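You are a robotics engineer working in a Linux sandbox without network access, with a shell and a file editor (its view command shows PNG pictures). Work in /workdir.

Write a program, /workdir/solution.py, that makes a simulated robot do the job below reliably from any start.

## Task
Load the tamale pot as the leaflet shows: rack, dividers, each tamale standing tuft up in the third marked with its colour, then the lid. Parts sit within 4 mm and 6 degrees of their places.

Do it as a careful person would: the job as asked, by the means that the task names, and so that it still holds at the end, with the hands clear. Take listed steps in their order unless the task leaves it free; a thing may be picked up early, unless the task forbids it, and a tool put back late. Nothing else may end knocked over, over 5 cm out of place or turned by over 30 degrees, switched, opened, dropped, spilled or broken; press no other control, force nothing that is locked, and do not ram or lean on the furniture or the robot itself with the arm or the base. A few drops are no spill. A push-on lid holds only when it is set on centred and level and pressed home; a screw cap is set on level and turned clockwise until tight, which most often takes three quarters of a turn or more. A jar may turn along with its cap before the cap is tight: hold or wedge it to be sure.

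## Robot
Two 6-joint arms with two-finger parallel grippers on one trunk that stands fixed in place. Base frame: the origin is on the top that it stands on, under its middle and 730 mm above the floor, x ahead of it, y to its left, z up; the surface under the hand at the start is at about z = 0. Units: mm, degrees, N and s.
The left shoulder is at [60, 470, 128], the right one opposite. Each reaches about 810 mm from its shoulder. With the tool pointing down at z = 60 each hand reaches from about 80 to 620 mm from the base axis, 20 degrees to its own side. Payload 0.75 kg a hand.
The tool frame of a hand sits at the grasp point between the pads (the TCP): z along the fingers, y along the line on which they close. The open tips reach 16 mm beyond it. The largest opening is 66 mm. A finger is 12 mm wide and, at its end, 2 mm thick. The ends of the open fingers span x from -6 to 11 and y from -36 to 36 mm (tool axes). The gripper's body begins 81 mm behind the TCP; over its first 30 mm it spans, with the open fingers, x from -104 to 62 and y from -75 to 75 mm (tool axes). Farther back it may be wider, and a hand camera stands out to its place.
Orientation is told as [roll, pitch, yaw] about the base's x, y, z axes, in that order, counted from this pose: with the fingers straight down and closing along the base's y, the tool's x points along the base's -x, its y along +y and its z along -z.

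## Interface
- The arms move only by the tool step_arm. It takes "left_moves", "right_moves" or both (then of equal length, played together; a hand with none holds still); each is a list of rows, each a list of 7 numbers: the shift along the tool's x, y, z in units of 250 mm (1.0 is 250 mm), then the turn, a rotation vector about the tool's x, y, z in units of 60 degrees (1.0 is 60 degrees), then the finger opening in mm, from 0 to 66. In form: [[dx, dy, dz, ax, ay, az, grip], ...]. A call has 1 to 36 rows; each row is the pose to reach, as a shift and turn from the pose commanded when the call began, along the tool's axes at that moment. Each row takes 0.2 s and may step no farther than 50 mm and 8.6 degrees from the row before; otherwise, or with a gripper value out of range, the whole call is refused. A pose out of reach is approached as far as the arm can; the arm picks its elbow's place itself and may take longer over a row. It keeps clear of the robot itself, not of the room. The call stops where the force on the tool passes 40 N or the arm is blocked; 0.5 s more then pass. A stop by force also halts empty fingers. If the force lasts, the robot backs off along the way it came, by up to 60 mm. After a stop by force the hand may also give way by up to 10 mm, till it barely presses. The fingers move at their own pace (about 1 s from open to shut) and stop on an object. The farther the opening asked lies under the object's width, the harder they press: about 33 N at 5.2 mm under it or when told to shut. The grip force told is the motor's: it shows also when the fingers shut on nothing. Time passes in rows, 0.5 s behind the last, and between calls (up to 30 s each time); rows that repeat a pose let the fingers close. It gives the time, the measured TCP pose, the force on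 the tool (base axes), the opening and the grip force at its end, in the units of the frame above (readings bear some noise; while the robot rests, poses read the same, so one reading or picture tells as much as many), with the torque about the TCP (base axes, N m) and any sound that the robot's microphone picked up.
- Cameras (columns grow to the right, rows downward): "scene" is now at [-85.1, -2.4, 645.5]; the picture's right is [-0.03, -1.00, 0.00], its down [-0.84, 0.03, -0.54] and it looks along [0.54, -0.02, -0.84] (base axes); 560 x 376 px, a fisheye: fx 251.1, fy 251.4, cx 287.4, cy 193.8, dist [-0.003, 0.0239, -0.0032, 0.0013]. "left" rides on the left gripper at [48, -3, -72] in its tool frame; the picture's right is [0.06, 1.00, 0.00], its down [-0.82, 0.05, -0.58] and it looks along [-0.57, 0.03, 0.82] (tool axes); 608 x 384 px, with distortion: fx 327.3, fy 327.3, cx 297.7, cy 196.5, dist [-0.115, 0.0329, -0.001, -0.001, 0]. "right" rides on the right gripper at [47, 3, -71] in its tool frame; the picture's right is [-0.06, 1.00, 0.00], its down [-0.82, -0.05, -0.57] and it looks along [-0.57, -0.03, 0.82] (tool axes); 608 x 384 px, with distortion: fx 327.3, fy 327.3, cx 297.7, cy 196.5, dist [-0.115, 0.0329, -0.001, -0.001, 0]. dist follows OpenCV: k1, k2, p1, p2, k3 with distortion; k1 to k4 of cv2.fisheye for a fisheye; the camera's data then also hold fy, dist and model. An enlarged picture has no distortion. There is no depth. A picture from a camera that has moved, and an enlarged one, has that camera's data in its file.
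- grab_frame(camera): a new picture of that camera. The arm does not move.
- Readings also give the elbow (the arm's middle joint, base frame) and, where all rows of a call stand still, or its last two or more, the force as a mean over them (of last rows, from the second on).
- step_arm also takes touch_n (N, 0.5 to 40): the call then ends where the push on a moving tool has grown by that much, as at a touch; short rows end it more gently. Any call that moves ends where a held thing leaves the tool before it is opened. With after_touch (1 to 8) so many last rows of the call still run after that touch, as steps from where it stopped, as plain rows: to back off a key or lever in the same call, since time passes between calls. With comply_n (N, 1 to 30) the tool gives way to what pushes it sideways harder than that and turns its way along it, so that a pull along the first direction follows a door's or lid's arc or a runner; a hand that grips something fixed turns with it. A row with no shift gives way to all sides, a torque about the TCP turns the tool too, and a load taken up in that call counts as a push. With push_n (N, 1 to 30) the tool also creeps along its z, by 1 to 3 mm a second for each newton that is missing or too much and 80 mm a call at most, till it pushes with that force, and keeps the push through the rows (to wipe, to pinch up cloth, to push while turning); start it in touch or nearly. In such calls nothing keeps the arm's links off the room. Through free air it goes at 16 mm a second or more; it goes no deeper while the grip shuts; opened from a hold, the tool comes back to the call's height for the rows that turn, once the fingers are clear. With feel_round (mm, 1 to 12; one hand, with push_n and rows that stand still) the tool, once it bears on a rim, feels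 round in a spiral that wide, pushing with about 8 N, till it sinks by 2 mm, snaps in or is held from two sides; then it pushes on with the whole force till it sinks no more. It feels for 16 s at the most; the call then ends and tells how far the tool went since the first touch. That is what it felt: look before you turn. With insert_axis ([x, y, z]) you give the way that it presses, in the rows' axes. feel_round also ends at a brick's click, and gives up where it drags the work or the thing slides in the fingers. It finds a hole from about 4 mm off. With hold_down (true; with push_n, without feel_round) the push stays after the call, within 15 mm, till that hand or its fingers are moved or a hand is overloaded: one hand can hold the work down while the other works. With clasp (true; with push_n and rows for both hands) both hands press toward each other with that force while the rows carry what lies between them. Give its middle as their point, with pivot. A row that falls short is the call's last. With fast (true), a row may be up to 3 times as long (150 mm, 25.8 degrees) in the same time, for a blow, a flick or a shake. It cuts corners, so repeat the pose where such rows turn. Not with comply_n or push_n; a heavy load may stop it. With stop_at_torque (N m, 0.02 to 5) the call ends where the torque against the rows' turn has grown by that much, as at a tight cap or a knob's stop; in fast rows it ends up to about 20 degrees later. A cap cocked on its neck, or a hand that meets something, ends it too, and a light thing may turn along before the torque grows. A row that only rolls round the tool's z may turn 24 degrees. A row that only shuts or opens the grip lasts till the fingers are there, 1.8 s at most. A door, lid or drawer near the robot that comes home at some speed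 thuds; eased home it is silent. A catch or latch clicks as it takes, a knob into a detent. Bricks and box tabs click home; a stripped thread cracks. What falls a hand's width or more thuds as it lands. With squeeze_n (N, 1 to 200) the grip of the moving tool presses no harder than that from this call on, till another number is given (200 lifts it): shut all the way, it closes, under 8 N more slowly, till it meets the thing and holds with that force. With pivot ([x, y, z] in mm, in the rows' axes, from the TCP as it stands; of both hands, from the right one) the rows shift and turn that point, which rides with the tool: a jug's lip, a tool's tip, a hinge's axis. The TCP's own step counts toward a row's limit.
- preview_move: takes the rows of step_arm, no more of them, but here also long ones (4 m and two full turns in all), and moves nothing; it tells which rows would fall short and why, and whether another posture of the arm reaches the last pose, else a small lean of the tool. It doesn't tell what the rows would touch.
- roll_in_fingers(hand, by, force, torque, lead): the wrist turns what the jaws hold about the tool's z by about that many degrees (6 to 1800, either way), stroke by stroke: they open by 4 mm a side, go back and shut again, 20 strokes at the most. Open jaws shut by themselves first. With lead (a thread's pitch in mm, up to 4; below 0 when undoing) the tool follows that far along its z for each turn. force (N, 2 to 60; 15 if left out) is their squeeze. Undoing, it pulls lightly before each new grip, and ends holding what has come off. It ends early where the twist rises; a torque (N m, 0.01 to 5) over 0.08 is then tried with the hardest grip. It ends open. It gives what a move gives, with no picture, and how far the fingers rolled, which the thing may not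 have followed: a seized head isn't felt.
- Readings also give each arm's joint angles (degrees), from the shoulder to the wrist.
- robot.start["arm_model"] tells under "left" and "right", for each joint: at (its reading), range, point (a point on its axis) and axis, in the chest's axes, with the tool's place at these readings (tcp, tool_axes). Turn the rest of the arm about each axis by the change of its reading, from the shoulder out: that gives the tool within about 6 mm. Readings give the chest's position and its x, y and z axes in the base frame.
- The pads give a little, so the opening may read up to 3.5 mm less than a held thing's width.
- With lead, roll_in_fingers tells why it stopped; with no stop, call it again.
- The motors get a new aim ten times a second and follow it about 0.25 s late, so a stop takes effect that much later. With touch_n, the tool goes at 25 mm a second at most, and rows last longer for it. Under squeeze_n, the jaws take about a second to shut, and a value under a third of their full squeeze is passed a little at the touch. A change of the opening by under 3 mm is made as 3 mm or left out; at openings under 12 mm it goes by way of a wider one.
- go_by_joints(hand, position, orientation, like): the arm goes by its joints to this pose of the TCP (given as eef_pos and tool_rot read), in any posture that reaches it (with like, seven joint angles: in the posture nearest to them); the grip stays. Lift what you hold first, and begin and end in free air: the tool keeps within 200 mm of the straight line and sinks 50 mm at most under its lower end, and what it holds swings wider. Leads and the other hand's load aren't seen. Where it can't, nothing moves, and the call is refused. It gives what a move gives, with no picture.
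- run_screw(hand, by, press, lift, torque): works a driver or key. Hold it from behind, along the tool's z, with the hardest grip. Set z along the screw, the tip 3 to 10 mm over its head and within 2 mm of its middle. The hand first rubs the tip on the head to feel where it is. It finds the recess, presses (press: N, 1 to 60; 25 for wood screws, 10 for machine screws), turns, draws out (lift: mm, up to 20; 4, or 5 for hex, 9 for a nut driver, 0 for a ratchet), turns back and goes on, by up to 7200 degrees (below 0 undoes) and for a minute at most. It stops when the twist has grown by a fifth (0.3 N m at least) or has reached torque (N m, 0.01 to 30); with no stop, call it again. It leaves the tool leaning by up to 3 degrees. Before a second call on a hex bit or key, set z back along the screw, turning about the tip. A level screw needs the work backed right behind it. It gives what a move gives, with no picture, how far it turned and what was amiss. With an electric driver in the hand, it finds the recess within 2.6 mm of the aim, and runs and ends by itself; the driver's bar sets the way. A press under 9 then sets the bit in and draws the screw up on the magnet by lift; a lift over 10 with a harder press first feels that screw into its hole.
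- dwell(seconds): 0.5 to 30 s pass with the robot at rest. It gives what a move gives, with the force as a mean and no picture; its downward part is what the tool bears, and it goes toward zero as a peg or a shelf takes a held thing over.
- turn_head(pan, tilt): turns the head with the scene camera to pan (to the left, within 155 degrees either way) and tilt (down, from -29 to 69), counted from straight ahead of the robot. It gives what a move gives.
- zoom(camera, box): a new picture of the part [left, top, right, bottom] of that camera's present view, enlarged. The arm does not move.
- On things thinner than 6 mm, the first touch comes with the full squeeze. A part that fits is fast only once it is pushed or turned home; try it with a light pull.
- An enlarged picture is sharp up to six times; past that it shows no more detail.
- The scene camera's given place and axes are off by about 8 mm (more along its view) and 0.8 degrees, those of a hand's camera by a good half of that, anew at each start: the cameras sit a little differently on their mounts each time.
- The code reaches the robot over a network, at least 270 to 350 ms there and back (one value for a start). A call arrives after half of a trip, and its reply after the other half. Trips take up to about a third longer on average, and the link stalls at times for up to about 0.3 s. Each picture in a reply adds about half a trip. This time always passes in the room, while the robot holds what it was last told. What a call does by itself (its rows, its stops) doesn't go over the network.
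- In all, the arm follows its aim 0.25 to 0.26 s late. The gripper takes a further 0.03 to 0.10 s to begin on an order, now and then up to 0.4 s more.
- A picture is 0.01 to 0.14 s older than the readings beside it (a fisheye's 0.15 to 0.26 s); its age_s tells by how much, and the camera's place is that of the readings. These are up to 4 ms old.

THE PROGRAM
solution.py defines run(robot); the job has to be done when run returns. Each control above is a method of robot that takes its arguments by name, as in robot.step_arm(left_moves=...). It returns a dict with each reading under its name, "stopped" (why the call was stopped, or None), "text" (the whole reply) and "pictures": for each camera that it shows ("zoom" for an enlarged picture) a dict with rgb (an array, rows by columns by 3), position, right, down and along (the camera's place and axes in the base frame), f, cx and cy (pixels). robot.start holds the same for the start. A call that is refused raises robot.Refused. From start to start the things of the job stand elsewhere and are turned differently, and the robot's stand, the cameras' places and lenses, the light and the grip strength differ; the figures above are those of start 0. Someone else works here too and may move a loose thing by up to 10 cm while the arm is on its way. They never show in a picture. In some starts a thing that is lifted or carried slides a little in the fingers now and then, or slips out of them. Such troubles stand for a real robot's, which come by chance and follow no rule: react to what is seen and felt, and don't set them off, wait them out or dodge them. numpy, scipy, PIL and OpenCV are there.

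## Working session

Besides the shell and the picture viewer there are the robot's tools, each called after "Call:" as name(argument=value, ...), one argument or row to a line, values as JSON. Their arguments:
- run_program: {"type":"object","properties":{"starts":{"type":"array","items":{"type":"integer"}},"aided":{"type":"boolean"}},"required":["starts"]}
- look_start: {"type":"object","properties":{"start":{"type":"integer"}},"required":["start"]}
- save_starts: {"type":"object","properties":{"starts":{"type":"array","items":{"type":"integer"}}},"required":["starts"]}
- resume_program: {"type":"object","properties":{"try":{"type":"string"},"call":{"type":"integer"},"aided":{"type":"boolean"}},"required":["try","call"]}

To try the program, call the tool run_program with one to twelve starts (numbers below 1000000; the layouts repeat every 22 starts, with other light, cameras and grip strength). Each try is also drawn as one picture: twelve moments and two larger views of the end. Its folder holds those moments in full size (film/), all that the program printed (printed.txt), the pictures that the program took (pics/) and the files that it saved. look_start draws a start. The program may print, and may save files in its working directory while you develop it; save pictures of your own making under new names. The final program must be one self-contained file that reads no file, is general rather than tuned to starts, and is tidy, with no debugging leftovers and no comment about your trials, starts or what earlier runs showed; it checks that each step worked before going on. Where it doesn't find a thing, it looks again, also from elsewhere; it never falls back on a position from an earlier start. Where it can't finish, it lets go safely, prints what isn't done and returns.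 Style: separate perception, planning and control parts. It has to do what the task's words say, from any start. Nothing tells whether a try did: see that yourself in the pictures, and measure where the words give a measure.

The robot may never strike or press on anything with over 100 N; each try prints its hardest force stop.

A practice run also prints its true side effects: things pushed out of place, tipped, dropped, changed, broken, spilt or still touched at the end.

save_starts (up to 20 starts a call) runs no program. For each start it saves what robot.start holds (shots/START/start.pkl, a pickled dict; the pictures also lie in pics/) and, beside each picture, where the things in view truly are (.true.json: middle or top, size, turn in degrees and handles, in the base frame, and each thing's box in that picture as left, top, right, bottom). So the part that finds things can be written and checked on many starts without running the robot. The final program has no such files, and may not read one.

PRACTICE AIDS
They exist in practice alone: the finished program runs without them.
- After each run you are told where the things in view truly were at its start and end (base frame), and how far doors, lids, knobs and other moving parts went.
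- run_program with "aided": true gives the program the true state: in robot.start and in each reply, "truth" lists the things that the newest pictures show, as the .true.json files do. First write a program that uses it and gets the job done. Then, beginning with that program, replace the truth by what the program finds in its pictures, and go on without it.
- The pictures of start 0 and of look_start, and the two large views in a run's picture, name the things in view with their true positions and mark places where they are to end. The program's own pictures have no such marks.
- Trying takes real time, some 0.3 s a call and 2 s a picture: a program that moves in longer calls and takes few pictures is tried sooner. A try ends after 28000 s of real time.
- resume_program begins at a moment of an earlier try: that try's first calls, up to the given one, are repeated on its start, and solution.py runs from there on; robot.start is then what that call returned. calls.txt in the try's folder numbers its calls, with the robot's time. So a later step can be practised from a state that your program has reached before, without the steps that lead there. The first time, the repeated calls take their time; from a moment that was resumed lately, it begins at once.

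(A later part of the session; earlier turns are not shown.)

Call:
run_program(
  starts=[0,1,2,4,5,7],
  aided=true,
)

```text
start 0: the program ran to its end; ended at 353 s after 226 calls; force stops 0; side effects: steamer divider2 is still touched; picture: runs/012_start0/film.png
truly, at the start (base frame, mm): steaming rack middle [200.0, 234.0, 61.0], turned -173.0 degrees; divider middle [447.0, -170.0, 58.0], turned 0.0 degrees; divider middle [447.0, -240.0, 58.0], turned 0.0 degrees; divider middle [447.0, -310.0, 58.0], turned 0.0 degrees; green tamale middle [313.0, -466.0, 19.0], turned -179.0 degrees; green tamale middle [76.0, -336.0, 20.0], turned 90.0 degrees; green tamale middle [309.0, -312.0, 59.0], turned -20.0 degrees; red tamale middle [122.0, -119.0, 50.0], turned -177.0 degrees; red tamale middle [477.0, -85.0, 59.0], turned 92.0 degrees; red tamale middle [474.0, -378.0, 59.0], turned 99.0 degrees; pink tamale middle [61.0, -251.0, 50.0], turned 36.0 degrees; pink tamale middle [263.0, -248.0, 59.0], turned -169.0 degrees; pink tamale middle [342.0, -242.0, 59.0], turned -74.0 degrees; tamale pot lid middle [485.0, 336.0, 31.0], turned 13.0 degrees; milk fudge middle [230.0, 701.0, 9.0], turned 176.0 degrees
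truly, at the end (base frame, mm): steaming rack middle [330.0, -1.0, 67.0], turned 151.0 degrees; divider middle [309.0, 36.0, 88.0], turned 120.0 degrees; divider middle [307.0, 38.0, 162.0], turned 120.0 degrees; divider middle [377.0, -1.0, 88.0], turned 0.0 degrees; green tamale middle [313.0, -466.0, 19.0], turned -179.0 degrees; green tamale middle [76.0, -336.0, 20.0], turned 90.0 degrees; green tamale middle [309.0, -312.0, 59.0], turned -20.0 degrees; red tamale middle [122.0, -119.0, 50.0], turned -177.0 degrees; red tamale middle [477.0, -85.0, 59.0], turned 92.0 degrees; red tamale middle [474.0, -378.0, 59.0], turned 99.0 degrees; pink tamale middle [61.0, -251.0, 50.0], turned 36.0 degrees; pink tamale middle [263.0, -248.0, 59.0], turned -169.0 degrees; pink tamale middle [342.0, -242.0, 59.0], turned -74.0 degrees; tamale pot lid middle [485.0, 336.0, 31.0], turned 13.0 degrees; tamale pot middle [331.0, -1.0, 80.0], turned -89.0 degrees; steamer board middle [337.0, -2.0, 14.0], turned -90.0 degrees
the divider is stuck 88 mm above its place
the divider is stuck 65 mm above its place
the divider is not where it was
no way to get a divider
the divider is not where it was
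Not done: the divider is not where it was

start 1: the program ran to its end; ended at 914 s after 521 calls; force stops 0; side effects: none; picture: runs/012_start1/film.png
truly, at the start (base frame, mm): steaming rack middle [249.0, 213.0, 63.0], turned -90.0 degrees; divider middle [447.0, -170.0, 58.0], turned 0.0 degrees; divider middle [447.0, -240.0, 58.0], turned 0.0 degrees; divider middle [447.0, -310.0, 58.0], turned 0.0 degrees; green tamale middle [193.0, 55.0, 59.0], turned 25.0 degrees; green tamale middle [85.0, -97.0, 20.0], turned -89.0 degrees; green tamale middle [202.0, -473.0, 19.0], turned 0.0 degrees; red tamale middle [271.0, -179.0, 59.0], turned -20.0 degrees; red tamale middle [484.0, 81.0, 59.0], turned -4.0 degrees; red tamale middle [440.0, -376.0, 59.0], turned -53.0 degrees; pink tamale middle [64.0, -185.0, 50.0], turned -97.0 degrees; pink tamale middle [257.0, -335.0, 59.0], turned 145.0 degrees; pink tamale middle [599.0, -337.0, 19.0], turned 94.0 degrees; tamale pot lid middle [420.0, 290.0, 31.0], turned -90.0 degrees; milk fudge middle [230.0, 701.0, 9.0], turned 176.0 degrees
truly, at the end (base frame, mm): steaming rack middle [333.0, -2.0, 67.0], turned -90.0 degrees; divider middle [309.0, 40.0, 88.0], turned 121.0 degrees; divider middle [309.0, -43.0, 88.0], turned 60.0 degrees; divider middle [380.0, -2.0, 88.0], turned 0.0 degrees; green tamale middle [322.0, -68.0, 89.0], turned -34.0 degrees; green tamale middle [85.0, -97.0, 20.0], turned -89.0 degrees; green tamale middle [202.0, -473.0, 19.0], turned 0.0 degrees; red tamale middle [325.0, 68.0, 89.0], turned -11.0 degrees; red tamale middle [392.0, 22.0, 89.0], turned 26.0 degrees; red tamale middle [349.0, 30.0, 89.0], turned -2.0 degrees; pink tamale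 middle [279.0, -44.0, 89.0], turned -98.0 degrees; pink tamale middle [279.0, 38.0, 89.0], turned -145.0 degrees; pink tamale middle [291.0, -3.0, 89.0], turned -134.0 degrees; tamale pot lid middle [420.0, 290.0, 31.0], turned -90.0 degrees; milk fudge middle [230.0, 701.0, 9.0], turned 176.0 degrees; coconut bar middle [90.0, 691.0, 9.0], turned -175.0 degrees
the green tamale is stuck 20 mm above its place
the green tamale is stuck 20 mm above its place
the green tamale is stuck 20 mm above its place
the green tamale is stuck 20 mm above its place
the green tamale is stuck 20 mm above its place
Not done: the green tamale is stuck 20 mm above its place

start 2: the program ran to its end; ended at 619 s after 382 calls; force stops 0; side effects: none; picture: runs/012_start2/film.png
truly, at the start (base frame, mm): steaming rack middle [249.0, 213.0, 63.0], turned -90.0 degrees; divider middle [447.0, -170.0, 58.0], turned 0.0 degrees; divider middle [447.0, -240.0, 58.0], turned 0.0 degrees; divider middle [447.0, -310.0, 58.0], turned 0.0 degrees; green tamale middle [265.0, -270.0, 59.0], turned -34.0 degrees; green tamale middle [304.0, -388.0, 59.0], turned -150.0 degrees; green tamale middle [-2.0, -226.0, 50.0], turned -42.0 degrees; red tamale middle [168.0, -236.0, 59.0], turned 78.0 degrees; red tamale middle [365.0, -178.0, 59.0], turned 155.0 degrees; red tamale middle [425.0, -412.0, 50.0], turned 128.0 degrees; pink tamale middle [62.0, -107.0, 50.0], turned -156.0 degrees; pink tamale middle [102.0, 15.0, 50.0], turned 172.0 degrees; pink tamale middle [342.0, -242.0, 59.0], turned -74.0 degrees; tamale pot lid middle [420.0, 290.0, 31.0], turned -90.0 degrees; milk fudge middle [230.0, 701.0, 9.0], turned 176.0 degrees; coconut bar middle [90.0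, 691.0, 9.0], turned -175.0 degrees
truly, at the end (base frame, mm): divider middle [309.0, -43.0, 88.0], turned 60.0 degrees; divider middle [308.0, 40.0, 88.0], turned 120.0 degrees; green tamale middle [322.0, -67.0, 89.0], turned -3.0 degrees; red tamale middle [318.0, 67.0, 89.0], turned 174.0 degrees; pink tamale middle [281.0, -44.0, 89.0], turned -116.0 degrees; pink tamale middle [279.0, 40.0, 89.0], turned 172.0 degrees; pink tamale middle [292.0, -1.0, 89.0], turned -63.0 degrees; tamale pot lid middle [333.0, -3.0, 166.0], turned -119.0 degrees; milk fudge middle [230.0, 701.0, 9.0], turned 176.0 degrees; coconut bar middle [90.0, 691.0, 9.0], turned -175.0 degrees; pink gift box right inner wall middle [120.0, 768.0, 1.0], turned to 0.0 degrees (shut 90.0, open 0.0); pink gift box right lid wing middle [280.0, 839.0, 1.0], turned to 0.0 degrees (shut 90.0, open 0.0); pink gift box right back ear middle [198.0, 829.0, 1.0], turned to 0.0 degrees (shut 90.0, open 0.0)
truly, parts that move: pink gift box right inner wall turns from 90 (shut) to 0 (open) degrees: 0 at the start, 0 to 0 on the way, 0 at the end; pink gift box right lid wing turns from 90 (shut) to 0 (open) degrees: 0 at the start, 0 to 0 on the way, 0 at the end; pink gift box right back ear turns from 90 (shut) to 0 (open) degrees: 0 at the start, 0 to 0 on the way, 0 at the end

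start 4: the program ran to its end; ended at 400 s after 267 calls; force stops 0; side effects: none; picture: runs/012_start4/film.png
truly, at the start (base frame, mm): steaming rack middle [198.0, 292.0, 61.0], turned -78.0 degrees; divider middle [447.0, -170.0, 58.0], turned 0.0 degrees; divider middle [447.0, -240.0, 58.0], turned 0.0 degrees; divider middle [447.0, -310.0, 58.0], turned 0.0 degrees; green tamale middle [205.0, -118.0, 59.0], turned -3.0 degrees; green tamale middle [202.0, -378.0, 59.0], turned 140.0 degrees; green tamale middle [266.0, -218.0, 59.0], turned 35.0 degrees; red tamale middle [127.0, 35.0, 50.0], turned -12.0 degrees; red tamale middle [342.0, -172.0, 59.0], turned 98.0 degrees; red tamale middle [347.0, -366.0, 59.0], turned -30.0 degrees; pink tamale middle [163.0, -286.0, 59.0], turned -88.0 degrees; pink tamale middle [84.0, -191.0, 19.0], turned -92.0 degrees; pink tamale middle [315.0, -288.0, 59.0], turned -34.0 degrees; tamale pot lid middle [420.0, 290.0, 31.0], turned -90.0 degrees; milk fudge middle [230.0, 701.0, 9.0], turned 176.0 degrees; tamale pot middle [332.0, -2.0, 80.0], turned -90.0 degrees
truly, at the end (base frame, mm): steaming rack middle [333.0, -2.0, 67.0], turned -90.0 degrees; divider middle [308.0, -44.0, 88.0], turned 60.0 degrees; divider middle [379.0, -1.0, 88.0], turned 0.0 degrees; divider middle [308.0, 39.0, 88.0], turned 120.0 degrees; green tamale middle [205.0, -118.0, 59.0], turned -3.0 degrees; green tamale middle [202.0, -378.0, 59.0], turned 140.0 degrees; green tamale middle [266.0, -218.0, 59.0], turned 35.0 degrees; red tamale middle [127.0, 35.0, 50.0], turned -12.0 degrees; red tamale middle [342.0, -172.0, 59.0], turned 98.0 degrees; red tamale middle [347.0, -366.0, 59.0],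 turned -30.0 degrees; pink tamale middle [279.0, 40.0, 89.0], turned -47.0 degrees; pink tamale middle [84.0, -191.0, 19.0], turned -92.0 degrees; pink tamale middle [278.0, -43.0, 89.0], turned -33.0 degrees; tamale pot lid middle [420.0, 290.0, 31.0], turned -90.0 degrees; milk fudge middle [230.0, 701.0, 9.0], turned 176.0 degrees; coconut bar middle [90.0, 691.0, 9.0], turned -175.0 degrees
no way to get a tamale
no way to get a tamale
no way to get a tamale
no way to get a tamale
no way to get a tamale
Not done: no way to get a tamale

start 5: the program ran to its end; ended at 405 s after 267 calls; force stops 0; side effects: none; picture: runs/012_start5/film.png
truly, at the start (base frame, mm): steaming rack middle [181.0, 281.0, 61.0], turned 154.0 degrees; divider middle [447.0, -170.0, 58.0], turned 0.0 degrees; divider middle [447.0, -240.0, 58.0], turned 0.0 degrees; divider middle [447.0, -310.0, 58.0], turned 0.0 degrees; green tamale middle [116.0, -7.0, 50.0], turned -61.0 degrees; green tamale middle [15.0, -159.0, 50.0], turned 105.0 degrees; green tamale middle [230.0, -467.0, 19.0], turned -179.0 degrees; red tamale middle [67.0, -75.0, 50.0], turned 99.0 degrees; red tamale middle [342.0, -172.0, 59.0], turned 98.0 degrees; red tamale middle [502.0, -361.0, 59.0], turned 34.0 degrees; pink tamale middle [218.0, -292.0, 59.0], turned 119.0 degrees; pink tamale middle [200.0, -224.0, 59.0], turned -121.0 degrees; pink tamale middle [329.0, -337.0, 59.0], turned -87.0 degrees; tamale pot lid middle [465.0, 363.0, 31.0], turned -28.0 degrees; milk fudge middle [230.0, 701.0, 9.0], turned 176.0 degrees; coconut bar middle [90.0, 691.0, 9.0], turned -175.0 degrees
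truly, at the end (base frame, mm): steaming rack middle [326.0, 7.0, 67.0], turned 148.0 degrees; divider middle [447.0, -170.0, 58.0], turned 0.0 degrees; divider middle [302.0, -26.0, 88.0], turned -127.0 degrees; divider middle [304.0, 45.0, 88.0], turned 120.0 degrees; green tamale middle [116.0, -7.0, 50.0], turned -61.0 degrees; green tamale middle [15.0, -159.0, 50.0], turned 105.0 degrees; green tamale middle [230.0, -467.0, 19.0], turned -179.0 degrees; red tamale middle [67.0, -75.0, 50.0], turned 99.0 degrees; red tamale middle [342.0, -172.0, 59.0], turned 98.0 degrees; red tamale middle [502.0, -361.0, 59.0], turned 34.0 degrees; pink tamale middle [218.0, -292.0, 59.0], turned 119.0 degrees; pink tamale middle [200.0, -224.0, 59.0], turned -121.0 degrees; pink tamale middle [329.0, -337.0, 59.0], turned -87.0 degrees; tamale pot lid middle [465.0, 363.0, 31.0], turned -28.0 degrees; milk fudge middle [230.0, 701.0, 9.0], turned 176.0 degrees; coconut bar middle [90.0, 691.0, 9.0], turned -175.0 degrees
the divider is not where it was
the divider is stuck -1 mm above its place
the divider is stuck -1 mm above its place
the divider is stuck -1 mm above its place
no way to get a divider
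Not done: no way to get a divider

start 7: the program ran to its end; ended at 374 s after 250 calls; force stops 0; side effects: none; picture: runs/012_start7/film.png
truly, at the start (base frame, mm): steaming rack middle [249.0, 213.0, 63.0], turned -90.0 degrees; divider middle [447.0, -170.0, 58.0], turned 0.0 degrees; divider middle [447.0, -240.0, 58.0], turned 0.0 degrees; divider middle [447.0, -310.0, 58.0], turned 0.0 degrees; green tamale middle [118.0, -203.0, 50.0], turned 110.0 degrees; green tamale middle [189.0, -120.0, 59.0], turned 58.0 degrees; green tamale middle [118.0, -307.0, 50.0], turned -89.0 degrees; red tamale middle [265.0, -468.0, 20.0], turned -180.0 degrees; red tamale middle [350.0, -196.0, 59.0], turned -160.0 degrees; red tamale middle [443.0, -375.0, 59.0], turned -148.0 degrees; pink tamale middle [66.0, -77.0, 50.0], turned 46.0 degrees; pink tamale middle [82.0, 70.0, 19.0], turned -88.0 degrees; pink tamale middle [318.0, -292.0, 59.0], turned -10.0 degrees; tamale pot lid middle [492.0, 359.0, 31.0], turned 71.0 degrees; milk fudge middle [230.0, 701.0, 9.0], turned 176.0 degrees; coconut bar middle [90.0, 691.0, 9.0], turned -175.0 degrees
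truly, at the end (base frame, mm): steaming rack middle [333.0, -2.0, 67.0], turned -90.0 degrees; divider middle [309.0, 39.0, 88.0], turned 120.0 degrees; divider middle [309.0, -43.0, 88.0], turned 59.0 degrees; divider middle [378.0, -2.0, 88.0], turned 0.0 degrees; green tamale middle [118.0, -203.0, 50.0], turned 110.0 degrees; green tamale middle [189.0, -120.0, 59.0], turned 58.0 degrees; green tamale middle [118.0, -307.0, 50.0], turned -89.0 degrees; red tamale middle [265.0, -468.0, 20.0], turned -180.0 degrees; red tamale middle [350.0, -196.0, 59.0], turned -160.0 degrees; red tamale middle [443.0, -375.0, 59.0], turned -148.0 degrees; pink tamale middle [280.0, -41.0, 89.0], turned 86.0 degrees; pink tamale middle [82.0, 70.0, 19.0], turned -88.0 degrees; pink tamale middle [279.0, 38.0, 89.0], turned 60.0 degrees; tamale pot lid middle [492.0, 359.0, 31.0], turned 71.0 degrees; milk fudge middle [230.0, 701.0, 9.0], turned 176.0 degrees; coconut bar middle [90.0, 691.0, 9.0], turned -175.0 degrees
no way to get a tamale
no way to get a tamale
no way to get a tamale
no way to get a tamale
no way to get a tamale
Not done: no way to get a tamale
```

```bash
cd /workdir && cut -c1-200 runs/012_start2/debug.txt | sed -n '20,135p'
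```

```text
#41 88s     travel right [ 300. -560.  340.] miss [-0.7  0.9  3.4] w 66.0
#41 88s survey begins
#58 88s survey rack [249 213   9]; lid [418 289  10]; divider [ 445 -242    9]; divider [ 445 -311    9]; divider [ 445 -172    9]; pink tamale [ 341 -242    9]; pink tamale [101  15   0]; pink tamale
#58 88s TAKE rack left cost 3.2 lean 20 [247. 214.   9.] -> [331.  -1.  12.]
#59 112s     travel left [234. 236. 178.] miss [ 1.  -1.1  1.4] w 56.1
#60 112s   fit0 take rack 47 0.76 d [-0.7  0.3  0.5  0.1 -0.1  0.1] true [249. 213.  63.] err [0.7 0.8 0.4] tilt 0.2/0 dyaw 0.1
#61 114s     straight z 139 miss [ 0.2  0.9 -0.6] [-0.1 -0.2  0.1] w 56.1 F [ 1.2 -1.1  2.2]
#62 114s   fit1 take rack 47 0.73 d [-0.2  0.1 -0.  -0.1 -0.1 -0.1] true [249. 213.  63.] err [0.9 0.9 0.4] tilt 0.1/0 dyaw 0.1
#63 116s     straight z 113 miss [-0.3 -0.6  0. ] [-0.1 -0.2 -0.1] w 56.1 F [-0.4 -0.3  2.1]
#64 118s   grip 0 {'squeeze_n': 30} width 31.5 force 23.4
#65 120s     straight z 148 miss [-1.4  0.8 -3.3] [ 0.7  0.6 -0.1] w 31.5 F [ 0.5 -0.4 -4.9]
#67 124s     travel left [330.   1. 270.] miss [ 1.1  0.5 -2.8] w 31.5
#69 124s   fit2 measure_load rack 139 0.85 d [-0.3  0.1  1.7  0.3  0.1  0.2] true [333.  -1. 218.] err [ 0.1 -0.   0.9] tilt 0.3/0 dyaw -0.2
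#70 126s     straight z 263 miss [ 1.1 -1.2 -8. ] [0.6 0.4 0.2] w 31.5 F [ 6.  -9.5  3.4]
#71 127s     straight z 263 miss [ 0.4 -1.4 -4.2] [ 0.4  0.4 -0.2] w 31.5 F [ 1.9 -2.6 -3.7]
#72 128s     straight z 263 miss [-0.6  0.1  0.9] [-0.2 -0.  -0.1] w 31.5 F [  6.5 -11.8   4.1]
#73 130s     straight z 239 miss [ 0.3  0.7 -0.3] [ 0.1 -0.1  0.2] w 31.5 F [  6.1 -10.7   3.3]
#74 132s     straight z 209 miss [-0.5 -1.5  0.5] [-0.   0.1 -0.2] w 31.5 F [  5.2 -10.6   1.4]
#75 133s     straight z 209 miss [ 0.6 -0.1 -0.2] [ 0.1 -0.1 -0. ] w 31.5 F [ 4.1 -9.2  0.4]
#77 133s   fit3 measure_load rack 135 0.82 d [-0.8  0.5 -0.8 -0.  -0.1  0.1] true [334.  -1. 159.] err [-0.5 -0.6  0.5] tilt 0.1/0 dyaw 0.1
#78 135s     straight z 209 miss [-0.9 -0.4  0.3] [-0.1 -0.   0.2] w 31.5 F [ 0.  -1.3 -4.6]
#79 136s     straight z 209 miss [-0.4 -0.4  1.4] [-0.3  0.1  0.2] w 31.5 F [-2.9  5.3 -4. ]
#80 137s     straight z 209 miss [ 0.3  0.5 -0.2] [0.  0.2 0.1] w 31.5 F [-1.6  3.7 -3.1]
#81 139s     straight z 184 miss [1.6 0.3 0.3] [ 0.1 -0.2 -0.1] w 31.5 F [  4.3 -10.1   1.1]
#82 140s     straight z 184 miss [ 0.2  0.3 -0.2] [ 0.1 -0.1 -0.1] w 31.5 F [ 5.4 -9.3  0.4]
#83 142s     straight z 113 miss [-0.2 -0.1  2.9] [-0.2  0.   0.1] w 31.5 F [0.9 0.8 4.5]
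#84 144s   grip 40 {} width 40.5 force 0.0
#85 146s     straight z 141 miss [-0.3 -1.2  3. ] [-0.3 -0.1 -0.1] w 40.5 F [ 1.4 -1.3 -3.3]
#86 147s     straight z 184 miss [ 0.6 -1.4  2.3] [-0.5 -0.3 -0. ] w 56.3 F [ 0.5 -0.8 -2.4]
#87 147s   fit4 put rack 44 0.73 d [ 1.6 -0.9  2.   0.1  0.1  0.1] true [331.  -3.  67.] err [-0.6  0.1  0.5] tilt 0.1/0 dyaw 0.1
#87 147s TAKE divider right cost 4.4 lean 40 [ 446. -240.    9.] -> [378.  -1.  38.]
#88 152s     travel left [300. 560. 340.] miss [-3.8 -2.2  5.5] w 56.3
#89 155s     travel right [ 408. -235.  155.] miss [-0.2  1.   1. ] w 26.0
#90 155s   fit5 take divider 20 0.95 d [ 0.3 -0.3  0.6  0.9  0.   0. ] true [ 447. -240.   58.] err [-1.4 -0.3  0.6] tilt 1.1/2 dyaw -0.1
#91 157s     straight z 123 miss [-0.4  0.5 -0.8] [-0.1 -0.   0.1] w 26.0 F [-3.5 -3.5  0.6]
#92 157s   fit6 take divider 23 1.00 d [ 0.1 -0.2  0.2 -0.1  0.   0.5] true [ 447. -240.   58.] err [-1.3 -0.5  0.8] tilt 1.2/2 dyaw 0.4
#93 159s     straight z 102 miss [-0.1  0.1 -0.3] [-0.1 -0.3 -0.2] w 26.0 F [-3.7 -4.1  0. ]
#94 161s   grip 0 {'squeeze_n': 30} width 1.1 force 24.2
#95 163s     straight z 137 miss [-0.3 -0.  -5. ] [-0.3  0.6  0.1] w 1.1 F [ 1.3  0.4 -4.8]
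#98 168s     travel right [358.  45. 258.] miss [ 0.9  0.  -7.5] w 1.1
#100 168s   fit7 measure_load divider 52 0.68 d [ 1.  -1.   0.9  0.2 -0.1 -0.2] true [358.  39. 209.] err [-0.5 -0.4 -0.5] tilt 0.7/0 dyaw -0.2
#102 173s     travel right [384.   0. 257.] miss [-0.6  0.6 -0.1] w 1.1
#103 174s     straight z 252 miss [-0.7  0.4  1.7] [ 0.4  0.4 -0.4] w 1.1 F [2.4 5.7 2.2]
#104 176s     straight z 252 miss [1.4 1.5 0.7] [ 0.1 -0.4  0.1] w 1.1 F [ 4.7 13.6  3. ]
#105 177s     straight z 252 miss [ 0.2 -0.5 -1.1] [ 0.1  0.  -0.2] w 1.1 F [ 5.6 13.5  2.4]
#106 178s     straight z 217 miss [ 0.8  1.8 -0.8] [0.1 0.2 0.1] w 1.1 F [ 4.8 13.3  2.5]
#107 179s     straight z 217 miss [ 0.2  0.6 -0. ] [ 0.1  0.1 -0. ] w 1.1 F [ 5.1 12.4  1.8]
#108 181s     straight z 194 miss [-0.2 -0.7  1.3] [ 0.  -0.1 -0.1] w 1.1 F [ 4.2 11.4  1.5]
#109 182s     straight z 194 miss [-0.9 -0.3 -2.6] [-0.   0.3  0.2] w 1.1 F [-0.6 -1.9  0.6]
#110 184s     straight z 194 miss [-0.5 -0.4 -0.3] [-0.4  0.2  0.3] w 1.1 F [-3.2 -9.2 -2.9]
#111 186s     straight z 128 miss [ 1.3 -0.1  1.9] [-0.4 -0.7  0. ] w 1.1 F [-0.9  2.5 11.7]
#112 187s   grip 10 {} width 9.9 force 0.0
#113 189s     straight z 148 miss [ 2.1 -0.5  3.7] [ 0.3 -0.2 -0.2] w 9.9 F [ 0.2  0.4 -3.4]
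#114 191s     straight z 183 miss [-3.6  1.3  3.7] [ 0.3  0.  -0.1] w 26.0 F [ 2.   6.3 -1.2]
#115 191s   fit8 put divider 28 1.00 d [ 0.  -0.3  0.4  0.3  0.6  0.4] true [380.  -2.  88.] err [-1.  -0.3 -1.1] tilt 0.6/0 dyaw 0.4
#115 191s TAKE divider right cost 4.6 lean 40 [ 446. -310.    9.] -> [308.  39.  38.]
#116 194s     travel right [ 409. -305.  155.] miss [-0.1 -0.8  3.6] w 26.0
#117 194s   fit9 take divider 20 1.00 d [ 0.1 -1.5  0.2 -0.2  0.   0.2] true [ 447. -310.   58.] err [-1.2 -1.1  0.3] tilt 2.1/2 dyaw -0.0
#118 197s     straight z 123 miss [ 0.7 -0.8 -2. ] [-0.  -0.1  0.3] w 26.0 F [-3.5 -2.3  0.7]
#119 197s   fit10 take divider 23 1.00 d [0.1 0.4 0.3 0.5 0.  0.3] true [ 447. -310.   58.] err [-1.1 -0.7  0.5] tilt 1.6/2 dyaw 0.3
#120 199s     straight z 102 miss [ 0.  -0.1  0.4] [ 0.1 -0.1  0.2] w 26.0 F [-3.4 -3.4  0.4]
#121 201s   grip 0 {'squeeze_n': 30} width 1.1 force 24.2
#122 202s     straight z 137 miss [ 0.9 -1.1  2.2] [ 0.3 -0.3 -0.3] w 1.1 F [ 0.3 -0.6 -5.2]
#123 207s     travel right [304.  45. 258.] miss [ 3.1 -0.5 -4.7] w 1.1
#125 207s   fit11 measure_load divider 46 0.61 d [ 0.1 -0.5  0.3  0.1 -0.3 -0.6] true [312.  39. 212.] err [-0.1 -1.  -1.3] tilt 0.5/0 dyaw -0.7
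#126 209s     straight z 253 miss [ 0.4  0.2 -8.6] [-1.   0.5  0.2] w 1.1 F [ 8.5 12.4  3.7]
#127 210s     straight z 253 miss [-0.3 -0.1  2.3] [ 0.6 -0.4 -0.2] w 1.1 F [5.2 6.7 1. ]
#128 212s     straight z 253 miss [-0.4 -0.3  0.7] [ 0.1 -0.2  0.2] w 1.1 F [-5.  -6.7 -3.3]
#129 214s     straight z 217 miss [-0.1 -1.4 -7.8] [-0.9  0.3  0.1] w 1.1 F [ 8.  10.7  2.5]
#130 215s     straight z 217 miss [ 0.  -0.3 -4.1] [-0.3  0.4  0.1] w 1.1 F [ 0.5  1.7 -3.1]
#131 216s     straight z 217 miss [0.8 0.8 1.5] [0.2 0.  0.1] w 1.1 F [ 0.2  0.8 -3.9]
#132 217s     straight z 217 miss [-1.4 -0.9  1. ] [ 0.1 -0.1  0.3] w 1.1 F [ 1.8  2.9 -2. ]
#133 218s     straight z 217 miss [0.1 0.4 0.6] [ 0.1 -0.2 -0.1] w 1.1 F [-4.9 -8.  -2.7]
#134 219s     straight z 194 miss [-0.2 -0.2 -0.8] [-0.2 -0.1  0.1] w 1.1 F [ 6.9 10.1  0.9]
#135 222s     straight z 128 miss [0.8 0.1 2.4] [ 0.1  0.1 -0.5] w 1.1 F [0.3 0.6 2.2]
#136 223s   grip 10 {} width 9.9 force 0.1
#137 225s     straight z 152 miss [ 0.3  0.3 -1.5] [ 0.   0.3 -0.3] w 9.9 F [ 0.6  0.9 -4. ]
#138 227s     straight z 182 miss [ 1.9 -1.1  1.2] [ 0.1 -0.  -0.2] w 26.0 F [ 1.1 -0.1 -3.6]
#139 227s   fit12 put divider 26 0.81 d [-0.2  0.  -0.5 -0.1 -0.5  0.2] true [308.  40.  88.] err [ 0.6 -1.4 -2. ] tilt 0.5/0 dyaw 0.2
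#139 227s TAKE divider right cost 3.4 lean 5 [ 446. -170.    9.] -> [308. -42.  38.]
#140 232s     travel right [ 440. -165.  173.] miss [-2.   2.2  1.9] w 26.0
#141 232s   fit13 take divider 21 1.00 d [ 0.1 -0.9  0.  -0.1  0.  -0.1] true [ 447. -170.   58.] err [-1.4 -0.8  0.1] tilt 2.1/2 dyaw -0.2
#142 234s     straight z 131 miss [0.3 0.3 2.9] [-0.  -0.4  0.2] w 26.0 F [0.3 1.3 3.2]
#143 234s   fit14 take divider 23 1.00 d [ 1.2 -0.6  0.4 -0.5  0.   0.1] true [ 447. -170.   58.] err [-0.2 -1.4  0.6] tilt 2.5/2 dyaw -0.1
#144 236s     straight z 104 miss [0.7 0.  0.7] [ 0.1 -0.1 -0.3] w 26.0 F [1.5 1.4 2.3]
#145 238s   grip 0 {'squeeze_n': 30} width 1.1 force 23.9
#146 240s     straight z 138 miss [-0.9  1.1 -3.2] [0.  0.2 0. ] w 1.1 F [ 1.2  1.1 -4.1]
#148 245s     travel right [308. -42. 260.] miss [-1.6 -1.8 -1.9] w 1.1
#150 245s   fit15 measure_load divider 66 0.80 d [ 0.1 -0.3  1.   0.3 -0.5  0.1] true [307. -44. 215.] err [ 0.1 -1.1 -0.9] tilt 0.2/0 dyaw 0.1
#151 247s     straight z 254 miss [-0.8  1.  -0.2] [0.1 0.3 0.5] w 1.1 F [0.6 0.9 2.4]
#152 248s     straight z 254 miss [-0.2  0.4 -1.9] [-0.1  0.1  0.1] w 1.1 F [3.3 8.8 2. ]
#153 249s     straight z 254 miss [-0.9 -1.4  1.7] [-0.1  0.1 -0.2] w 1.1 F [ 2.   2.9 -3.3]
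#154 250s     straight z 254 miss [0.5 0.4 2.6] [ 0.5 -0.4  0. ] w 1.1 F [-3.4 -5.  -2.3]
#155 251s     straight z 254 miss [ 0.1 -0.2 -0. ] [-0.1 -0.   0.1] w 1.1 F [-4.3 -7.6 -4.1]
#156 253s     straight z 219 miss [-0.5 -0.2 -0.7] [-0.4  0.3  0.1] w 1.1 F [ 6.3 11.1  3.5]
#157 255s     straight z 196 miss [-0.2 -0.6  0.2] [-0.3 -0.  -0.1] w 1.1 F [ 5.  10.   2.3]
#158 257s     straight z 130 miss [-0.   0.2  1.5] [0.2 0.  0. ] w 1.1 F [ 0.7  2.7 11.7]
#159 259s   grip 10 {} width 9.9 force 0.0
#160 260s     straight z 156 miss [-0.4  0.   1.9] [ 0.3 -0.1  0.1] w 9.9 F [ 0.4  0.5 -4.3]
#161 262s     straight z 200 miss [-1.2 -0.9  2.4] [ 0.2 -0.   0.1] w 26.0 F [ 0.7  1.3 -3. ]
#162 262s   fit16 put divider 18 0.62 d [-0.  0. -0. -0.  0.  0.] true [308. -42.  88.] err [ 0.5 -0.7 -1.5] tilt 0.0/0 dyaw 0.0
#162 262s TAKE pink tamale right cost 6.1 lean 35 [101.  15.   0.] -> [279.  39.  38.]
#163 266s     travel right [109. -30. 156.] miss [ 1.   0.5 -1.6] w 46.0
#164 266s   fit17 take pink tamale 46 0.82 d [ 1.9 -0.6 -4.2 -0.5 -0.   0. ] true [102.  15.  50.] err [-0.3  1.9 -4. ] tilt 0.4/0
#165 269s     straight z 118 miss [0.5 3.2 3.2] [ 0.8 -0.   0.1] w 46.0 F [-0.9 -5.   1.1]
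#166 269s   fit18 take pink tamale 37 0.79 d [-0.7 -0.3 -0.2 -0.   0.2 -0. ] true [102.  15.  50.] err [ 0.1  1.3 -4.1] tilt 0.4/0
#167 271s     straight z 95 miss [ 1.4 -0.2 -0.2] [ 0.2  0.1 -0.4] w 46.0 F [-0.9 -4.7  0.3]
#168 274s   grip 0 {'squeeze_n': 6} width 18.5 force 4.0
#169 276s     straight z 130 miss [-1.2 -1.  -0.8] [-0.2 -0.2  0.5] w 18.5 F [-0.7  0.6 -4.5]
#170 278s     travel right [280.  35. 265.] miss [ 1.6 -1.5 -1.3] w 18.5
#172 278s   fit19 measure_load pink tamale 84 0.58 d [-3.1 -1.   2.6  1.2 -0.  -0. ] true [283.  34. 218.] err [ 0.2 -0.1 -0.7] tilt 1.4/0
#173 281s     straight z 257 miss [-0.6 -0.7 -6.1] [-0.7  0.3  0.1] w 18.5 F [ 5.5 10.2  1.7]
#174 282s     straight z 257 miss [ 1.  -0.1 -1. ] [-0.2 -0.3 -0.1] w 18.5 F [ 1.1  1.7 -3. ]
#175 283s     straight z 257 miss [0.6 0.6 0. ] [-0.  -0.2 -0. ] w 18.5 F [ 0.4  2.7 -3. ]
#176 285s     straight z 204 miss [ 0.7 -0.4  0.3] [-0.  -0.1  0.3] w 18.5 F [0.4 1.  1.9]
#177 287s     straight z 164 miss [ 1.1 -0.7 -0.6] [-0.1 -0.  -0.4] w 18.5 F [1.3 0.8 1.8]
```

View /workdir/runs/012_start2/film.png

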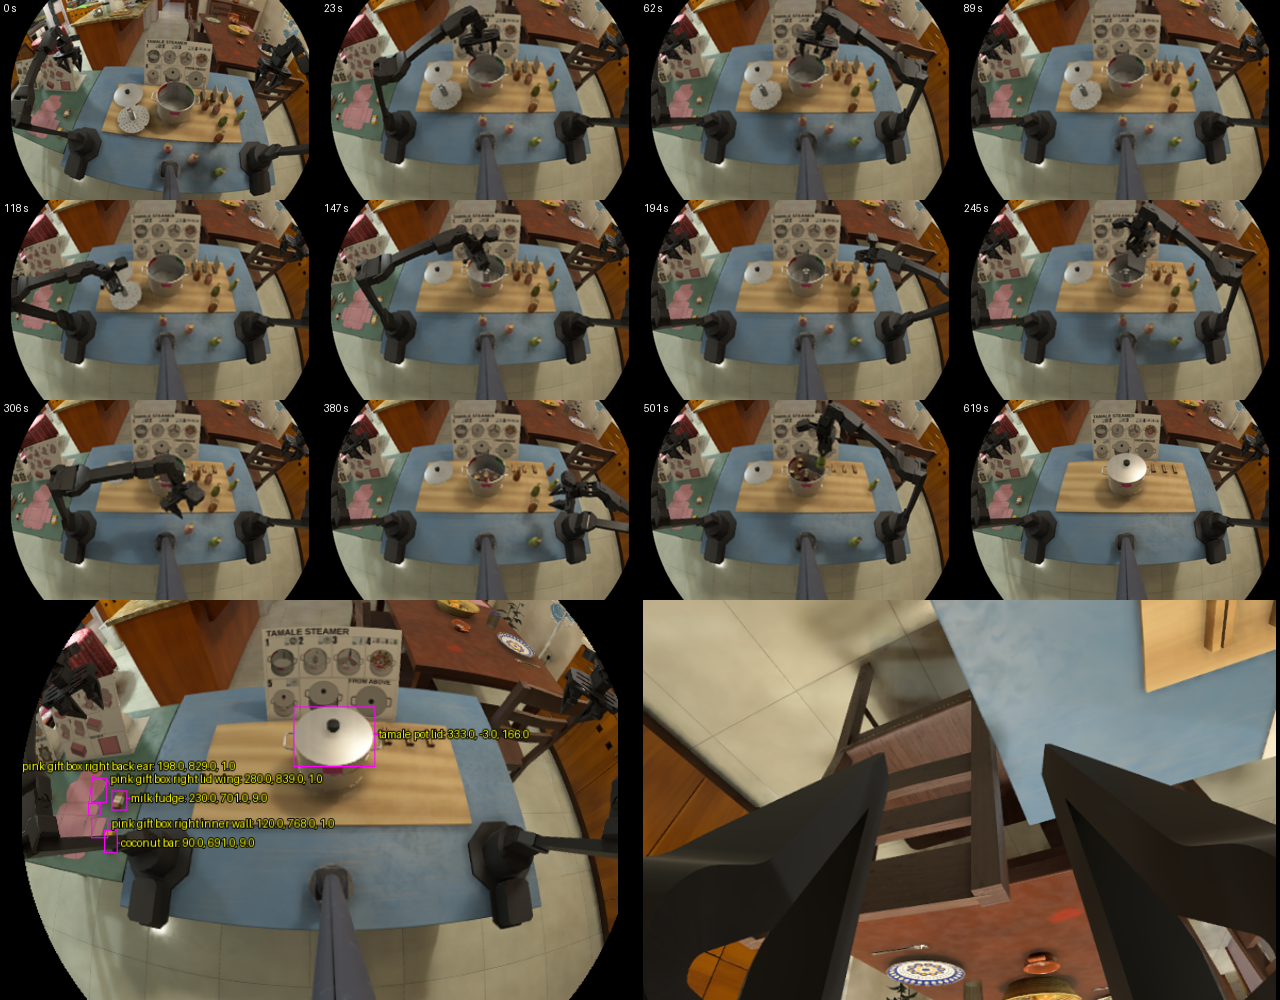

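```bash
cd /workdir && grep -v -e straight -e travel runs/012_start2/debug.txt | sed -n '38,200p' | grep -v "take" | cut -c1-170; echo; sed -n '/TAKE divider/,$p' runs/012_start0/debug.txt | cut -c1-170 | sed -n '26,100p'
```

```text
#183 294s   fit20 put pink tamale 38 0.79 d [ 0.4  0.6 -1.  -0.3  3.1 -0. ] true [279.  40.  89.] err [ 0.3 -0.7 -2.5] tilt 3.1/0
#183 294s TAKE pink tamale left cost 6.2 lean 35 [  62. -107.    0.] -> [279. -43.  38.]
#190 314s   grip 0 {'squeeze_n': 6} width 19.4 force 5.2
#194 318s   fit23 measure_load pink tamale 117 0.71 d [-0.5  0.6  1.8  1.1  1.2  0. ] true [283. -42. 218.] err [-1.1  0.6 -0.4] tilt 1.8/2
#202 333s   grip 28 {} width 28.4 force 0.2
#205 336s   fit24 put pink tamale 42 0.68 d [-0.9  0.3  2.2 -0.1 -0.9  0. ] true [281. -44.  89.] err [-0.6  1.9  0.7] tilt 0.9/0
#205 336s TAKE pink tamale right cost 4.2 lean 15 [ 342. -241.    9.] -> [292.  -1.  38.]
#212 352s   grip 0 {'squeeze_n': 6} width 18.3 force 4.3
#216 358s   fit27 measure_load pink tamale 116 0.70 d [ 1.  -0.3  2.7  0.6 -0.5 -0. ] true [293.  -1. 214.] err [-0.1  0.1 -0.9] tilt 0.4/1
#226 373s   grip 27 {} width 27.3 force 0.1
#229 376s   fit28 put pink tamale 53 0.59 d [ 0.4  1.4 -0.7  0.1  0.9 -0. ] true [292.  -1.  89.] err [ 0.2  0.2 -2.2] tilt 0.9/0
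#229 376s TAKE red tamale right cost 8.3 lean 35 [ 168. -236.    9.] -> [393.  24.  38.]
#235 388s   grip 0 {'squeeze_n': 6} width 18.7 force 5.0
#239 394s   fit31 measure_load red tamale 92 0.59 d [ 1.1 -0.4  1.8  0.5 -1.1  0. ] true [393.  24. 213.] err [-0.  -0.1 -0.2] tilt 0.7/1
#249 408s   grip 28 {} width 27.5 force 0.1
#252 411s   fit32 put red tamale 23 0.49 d [ 0.9  0.8  3.4 -0.8  0.1 -0. ] true [394.  26.  89.] err [-0.7 -2.2  1.9] tilt 0.8/0
#252 411s TAKE red tamale right cost 8.4 lean 35 [ 364. -177.    9.] -> [322.  64.  38.]
#258 423s   grip 0 {'squeeze_n': 6} width 18.3 force 5.2
#263 429s   fit35 measure_load red tamale 71 0.52 d [-3.9 -0.7  1.1 -1.  -0.6 -0. ] true [319.  61. 212.] err [ 0.8 -0.8 -1. ] tilt 1.3/1
#272 443s   grip 27 {} width 27.1 force 0.1
#275 446s   fit36 put red tamale 17 0.37 d [ 0.3  7.   1.2  2.  -0.7 -0. ] true [318.  67.  89.] err [-1.4  0.4 -0.3] tilt 2.1/0
#275 446s TAKE red tamale right cost 5.9 lean 25 [ 426. -410.   -0.] -> [351.  33.  38.]
#281 459s   grip 0 {'squeeze_n': 6} width 18.3 force 4.5
#286 465s   fit39 measure_load red tamale 106 0.62 d [-0.1 -0.7  3.1  1.2 -2.3  0. ] true [349.  30. 216.] err [-0.3  0.9 -0.4] tilt 2.2/2
#295 479s   grip 27 {} width 27.1 force 0.1
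#298 482s   fit40 put red tamale 37 0.63 d [-2.   0.8  0.1 -0.1  1.  -0. ] true [350.  31.  89.] err [-0.2 -0.5 -1.4] tilt 1.0/0
#298 482s TAKE green tamale right cost 7.3 lean 5 [ 265. -269.    9.] -> [322. -67.  38.]
#304 494s   grip 0 {'squeeze_n': 6} width 18.0 force 3.7
#308 499s   fit43 measure_load green tamale 106 0.66 d [ 0.8 -0.2  5.2  0.8 -1.1 -0. ] true [322. -67. 218.] err [ 0.2  0.3 -0.1] tilt 1.1/1
#314 510s   grip 27 {} width 26.2 force 0.1
#317 513s   fit44 put green tamale 32 0.37 d [-0.2  0.3 -1.3 -0.9  3.   0. ] true [322. -67.  89.] err [ 0.2 -0.8 -2.8] tilt 3.1/0
#317 513s TAKE green tamale right cost 6.0 lean 35 [  -2. -227.    0.] -> [393. -26.  38.]
#323 525s   grip 0 {'squeeze_n': 6} width 18.0 force 6.1
#327 531s   fit47 measure_load green tamale 88 0.56 d [ 1.4 -1.5  1.8  0.1 -1.4  0. ] true [392. -27. 215.] err [ 1.1  0.5 -1.1] tilt 0.6/0
#337 546s   grip 27 {} width 26.8 force 0.0
#340 549s   fit48 put green tamale 40 0.82 d [-3.3  0.5  1.2  0.3  0.4 -0. ] true [391. -27.  89.] err [-0.7 -0.3 -0.3] tilt 0.5/0
#340 549s TAKE green tamale right cost 4.2 lean 15 [ 311. -392.   -0.] -> [351. -35.  38.]
#346 561s   grip 0 {'squeeze_n': 6} width 18.7 force 5.2
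#350 566s   fit51 measure_load green tamale 114 0.67 d [ 0.7 -0.6  0.9  0.3 -0.2 -0. ] true [351. -35. 215.] err [ 0.3  0.5 -0.3] tilt 0.5/1
#357 578s   grip 28 {} width 27.7 force 0.1
#360 581s   fit52 put green tamale 57 0.63 d [-0.1 -0.4  1.4 -1.2 -2.  -0. ] true [351. -37.  89.] err [ 0.8  1.  -0.1] tilt 2.3/0
#360 581s TAKE lid left cost 4.4 lean 15 [416. 291.  10.] -> [331.  -1. 144.]
#367 594s   grip 0 {'squeeze_n': 30} width 28.8 force 23.7
#371 600s   fit55 measure_load lid 95 0.66 d [ 1.5 -0.3  0.9 -0.2  0.  -0. ] true [333.  -6. 193.] err [-0.7  0.8 -0.3] tilt 0.1/1
#378 611s   grip 38 {} width 37.8 force 0.2
#381 614s   fit56 put lid 64 0.93 d [ 1.2  0.1  0.1  0.  -0.4  0. ] true [333.  -3. 166.] err [-0.3 -0.  -0.4] tilt 0.4/0
#382 619s end

#118 200s   fit9 take divider 18 0.95 d [ 0.3 -0.7  0.5  0.4  0.   0.1] true [ 447. -170.   58.] err [-0.9 -0.6  0.6] tilt 1.5/2 dyaw 0.1
#119 202s     straight z 125 miss [-0.2 -2.2  0.4] [-0.4 -0.  -0.2] w 25.7 F [-2.1 -2.   1.3]
#120 202s   fit10 take divider 21 0.95 d [ 0.1 -0.3  0.2 -0.3  0.  -0.1] true [ 447. -170.   58.] err [-0.8 -0.9  0.8] tilt 1.9/2 dyaw 0.0
#121 204s     straight z 103 miss [-1.6 -0.5 -2.9] [-0.1  0.2  0.1] w 25.7 F [-4.6 -5.1  0.4]
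#122 206s     straight z 103 miss [ 0.2  0.9 -0.6] [0.2 0.  0.1] w 25.7 F [-3.9 -5.4 -1. ]
#123 207s   grip 0 {'squeeze_n': 30} width 0.8 force 33.2
#124 209s     straight z 137 miss [ 0.9 -0.2  0.7] [-0.   0.  -0.1] w 0.8 F [ 0.4  0.2 -4.4]
#125 214s     travel right [310.  43. 259.] miss [ 4.  -0.5 -2.9] w 0.8
#127 214s   fit11 measure_load divider 60 0.77 d [-2.7 -1.7 -2.9 -0.2  1.1 -0.3] true [314.  37. 211.] err [ 1.4 -0.5 -1.7] tilt 1.5/1 dyaw -1.2
#128 217s     straight z 257 miss [1.2 0.3 1.9] [ 0.  -0.2  0.3] w 0.8 F [ 7.6 10.6  3. ]
#129 218s     straight z 257 miss [ 0.4 -0.5  5.9] [ 0.4 -0.4  0.3] w 0.8 F [ 8.7 12.3  4.7]
#130 219s     straight z 257 miss [0.7 0.  8.1] [ 0.8 -0.6  0.1] w 0.8 F [5.1 6.5 1.5]
#131 221s     straight z 257 miss [2.7 1.1 0.8] [ 0.6 -0.8 -0.1] w 0.8 F [2.7 3.5 3.5]
#132 222s     straight z 257 miss [ 0.2  0.1 -1.3] [ 0.1 -0.2  0.2] w 0.8 F [-0.6 -0.9 -0.2]
#133 224s     straight z 221 miss [-0.4 -0.1  6.2] [ 0.5 -0.4  0.4] w 0.8 F [ 8.7 11.2  2.1]
#133 224s !! the divider is stuck 88 mm above its place
#134 225s   grip 13 {} width 12.8 force 0.0
#135 228s     straight z 285 miss [-1.   0.1 -0.8] [-0.1  0.2 -0. ] w 12.8 F [-8.  -8.3 -5.5]
#136 232s     travel right [ 300. -560.  340.] miss [-3.7  3.   8.6] w 12.8
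#136 232s survey begins
#151 232s survey lid [482 335  11]; divider [ 446 -241    9]; divider [419   2   9]; pink tamale [ 263 -247    9]; pink tamale [ 341 -242    9]; pink tamale [  61 -251   
#151 232s TAKE divider right cost 4.2 lean 35 [ 449. -244.    9.] -> [313.  37.  38.]
#152 251s     travel right [ 417. -239.  159.] miss [-2.8 -0.2 -3. ] w 25.8
#153 251s   fit12 take divider 22 0.96 d [-0.1 -0.7 -0.1  0.3 -0.   0.2] true [ 447. -240.   58.] err [-1.4 -0.5 -0.1] tilt 1.6/2 dyaw 0.1
#154 254s     straight z 125 miss [ 0.  -1.  -0.5] [-0.1  0.3 -0.2] w 25.8 F [-3.8 -4.4 -0.2]
#155 254s   fit13 take divider 22 1.00 d [-0.  -0.4 -0.  -0.5  0.  -0.1] true [ 447. -240.   58.] err [-1.4 -1.  -0.1] tilt 2.1/2 dyaw 0.1
#156 256s     straight z 102 miss [ 0.7  0.3 -0.3] [ 0.1 -0.   0.1] w 25.8 F [-4.1 -3.4  0.4]
#157 258s   grip 0 {'squeeze_n': 30} width 0.8 force 33.4
#158 260s     straight z 137 miss [-0.7 -0.9  4.1] [ 0.5 -0.5 -0.2] w 0.8 F [ 1.2 -0.4 -4.1]
#159 264s     travel right [310.  43. 259.] miss [-0.2  0.6 -4. ] w 0.8
#161 264s   fit14 measure_load divider 58 0.74 d [-2.9 -1.  -2.4 -0.1  1.  -0. ] true [310.  38. 210.] err [ 0.6 -1.  -1.4] tilt 1.3/0 dyaw -0.8
#162 267s     straight z 256 miss [ 0.2 -0.4 -3.1] [-0.3  0.1  0.2] w 0.8 F [ 9.5 13.3  3.8]
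#163 268s     straight z 256 miss [ 0.6 -0.2  4.3] [ 0.4 -0.3 -0.4] w 0.8 F [-0.8 -0.3 -4.2]
#164 269s     straight z 256 miss [-0.4 -0.9 -1.6] [-0.4  0.3  0.2] w 0.8 F [0.2 0.3 2.6]
#165 271s     straight z 256 miss [ 1.4 -0.7  0. ] [-0.2 -0.5  0.1] w 0.8 F [ 5.9 10.3  3.3]
#166 272s     straight z 256 miss [ 0.1 -0.3 -1.5] [-0.3  0.  -0.1] w 0.8 F [ 9.1 11.6  4.6]
#167 274s     straight z 221 miss [-0.6  0.3  1. ] [-0.   0.4 -0.1] w 0.8 F [7.3 8.9 2.3]
#168 275s     straight z 198 miss [-1.8  0.8 12.5] [ 1.6 -0.3  0. ] w 1.0 F [6.  7.5 9.5]
#168 275s !! the divider is stuck 65 mm above its place
#169 278s   grip 13 {} width 13.0 force 0.1
#170 280s     straight z 266 miss [ 1.9 -1.6  3.2] [ 0.1 -0.9 -0.5] w 13.0 F [-1.6 -0.2 -3.3]
#171 285s     travel right [ 300. -560.  340.] miss [-3.3  2.5  3.6] w 13.0
#171 285s survey begins
#185 285s survey lid [482 335  11]; divider [395   5   9]; pink tamale [ 263 -247    9]; pink tamale [ 341 -242    9]; pink tamale [  61 -251    0]; red tamale [ 474 -377
#185 285s TAKE divider right cost 10.1 lean 40 [400.   3.   9.] -> [313.  37.  38.]
#187 306s     travel right [361.  -2. 155.] miss [ 4.8  1.  11.3] w 25.9
#188 306s   fit15 take divider 9 0.50 d [-0.  -3.4  0.2  0.2 -0.  -0.5] true [380.  -1.  88.] err [ 15.2   1.1 -29.9] tilt 2.5/0 dyaw -0.8
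#189 308s     straight z 123 miss [-7.8 12.  43.2] [ 5.7 -2.6  0.3] w 25.9 F [-4.9 -2.6 32.3]
#190 308s   fit16 take divider 2 0.12 d [-0.  -3.6  0.4  0.2  0.   0. ] true [380.  -1.  88.] err [ 15.1  -2.5 -29.7] tilt 2.7/0 dyaw -0.8
#190 308s !! the divider is not where it was
#192 315s     travel right [ 300. -560.  340.] miss [-3.1  1.2 -2.4] w 25.9
#192 315s survey begins
#206 315s survey lid [482 335  11]; divider [375  92   9]; pink tamale [ 263 -247    9]; pink tamale [ 341 -242    9]; pink tamale [  61 -251    0]; red tamale [ 474 -377
#206 315s !! no way to get a divider
#206 315s survey begins
#221 315s survey lid [482 335  11]; divider [375  92   9]; divider [409  -5   9]; pink tamale [ 263 -247    9]; pink tamale [ 341 -242    9]; pink tamale [  61 -251    0]
#221 315s TAKE divider right cost 11.6 lean 40 [414.  -7.   9.] -> [313.  37.  38.]
#223 350s     travel right [363.  -1. 155.] miss [ 3.1  1.7 10.3] w 26.0
#224 350s   fit17 take divider 9 0.41 d [-0.3 -4.  -0.3 -0.3 -0.   0.7] true [377.   0.  88.] err [ 32.   -6.6 -30.1] tilt 2.7/0 dyaw 0.9
#225 353s     straight z 123 miss [-8.6 17.5 42.3] [ 5.7 -2.8  0.5] w 26.0 F [ 0.1  8.8 39.2]
#226 353s   fit18 take divider 1 0.06 d [-0.  -3.2  0.4  0.2  0.   0. ] true [377.  -1.  88.] err [ 32.1  -8.7 -29.6] tilt 2.5/0 dyaw 0.9
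#226 353s !! the divider is not where it was
#226 353s !! Not done: the divider is not where it was
#226 353s end
```

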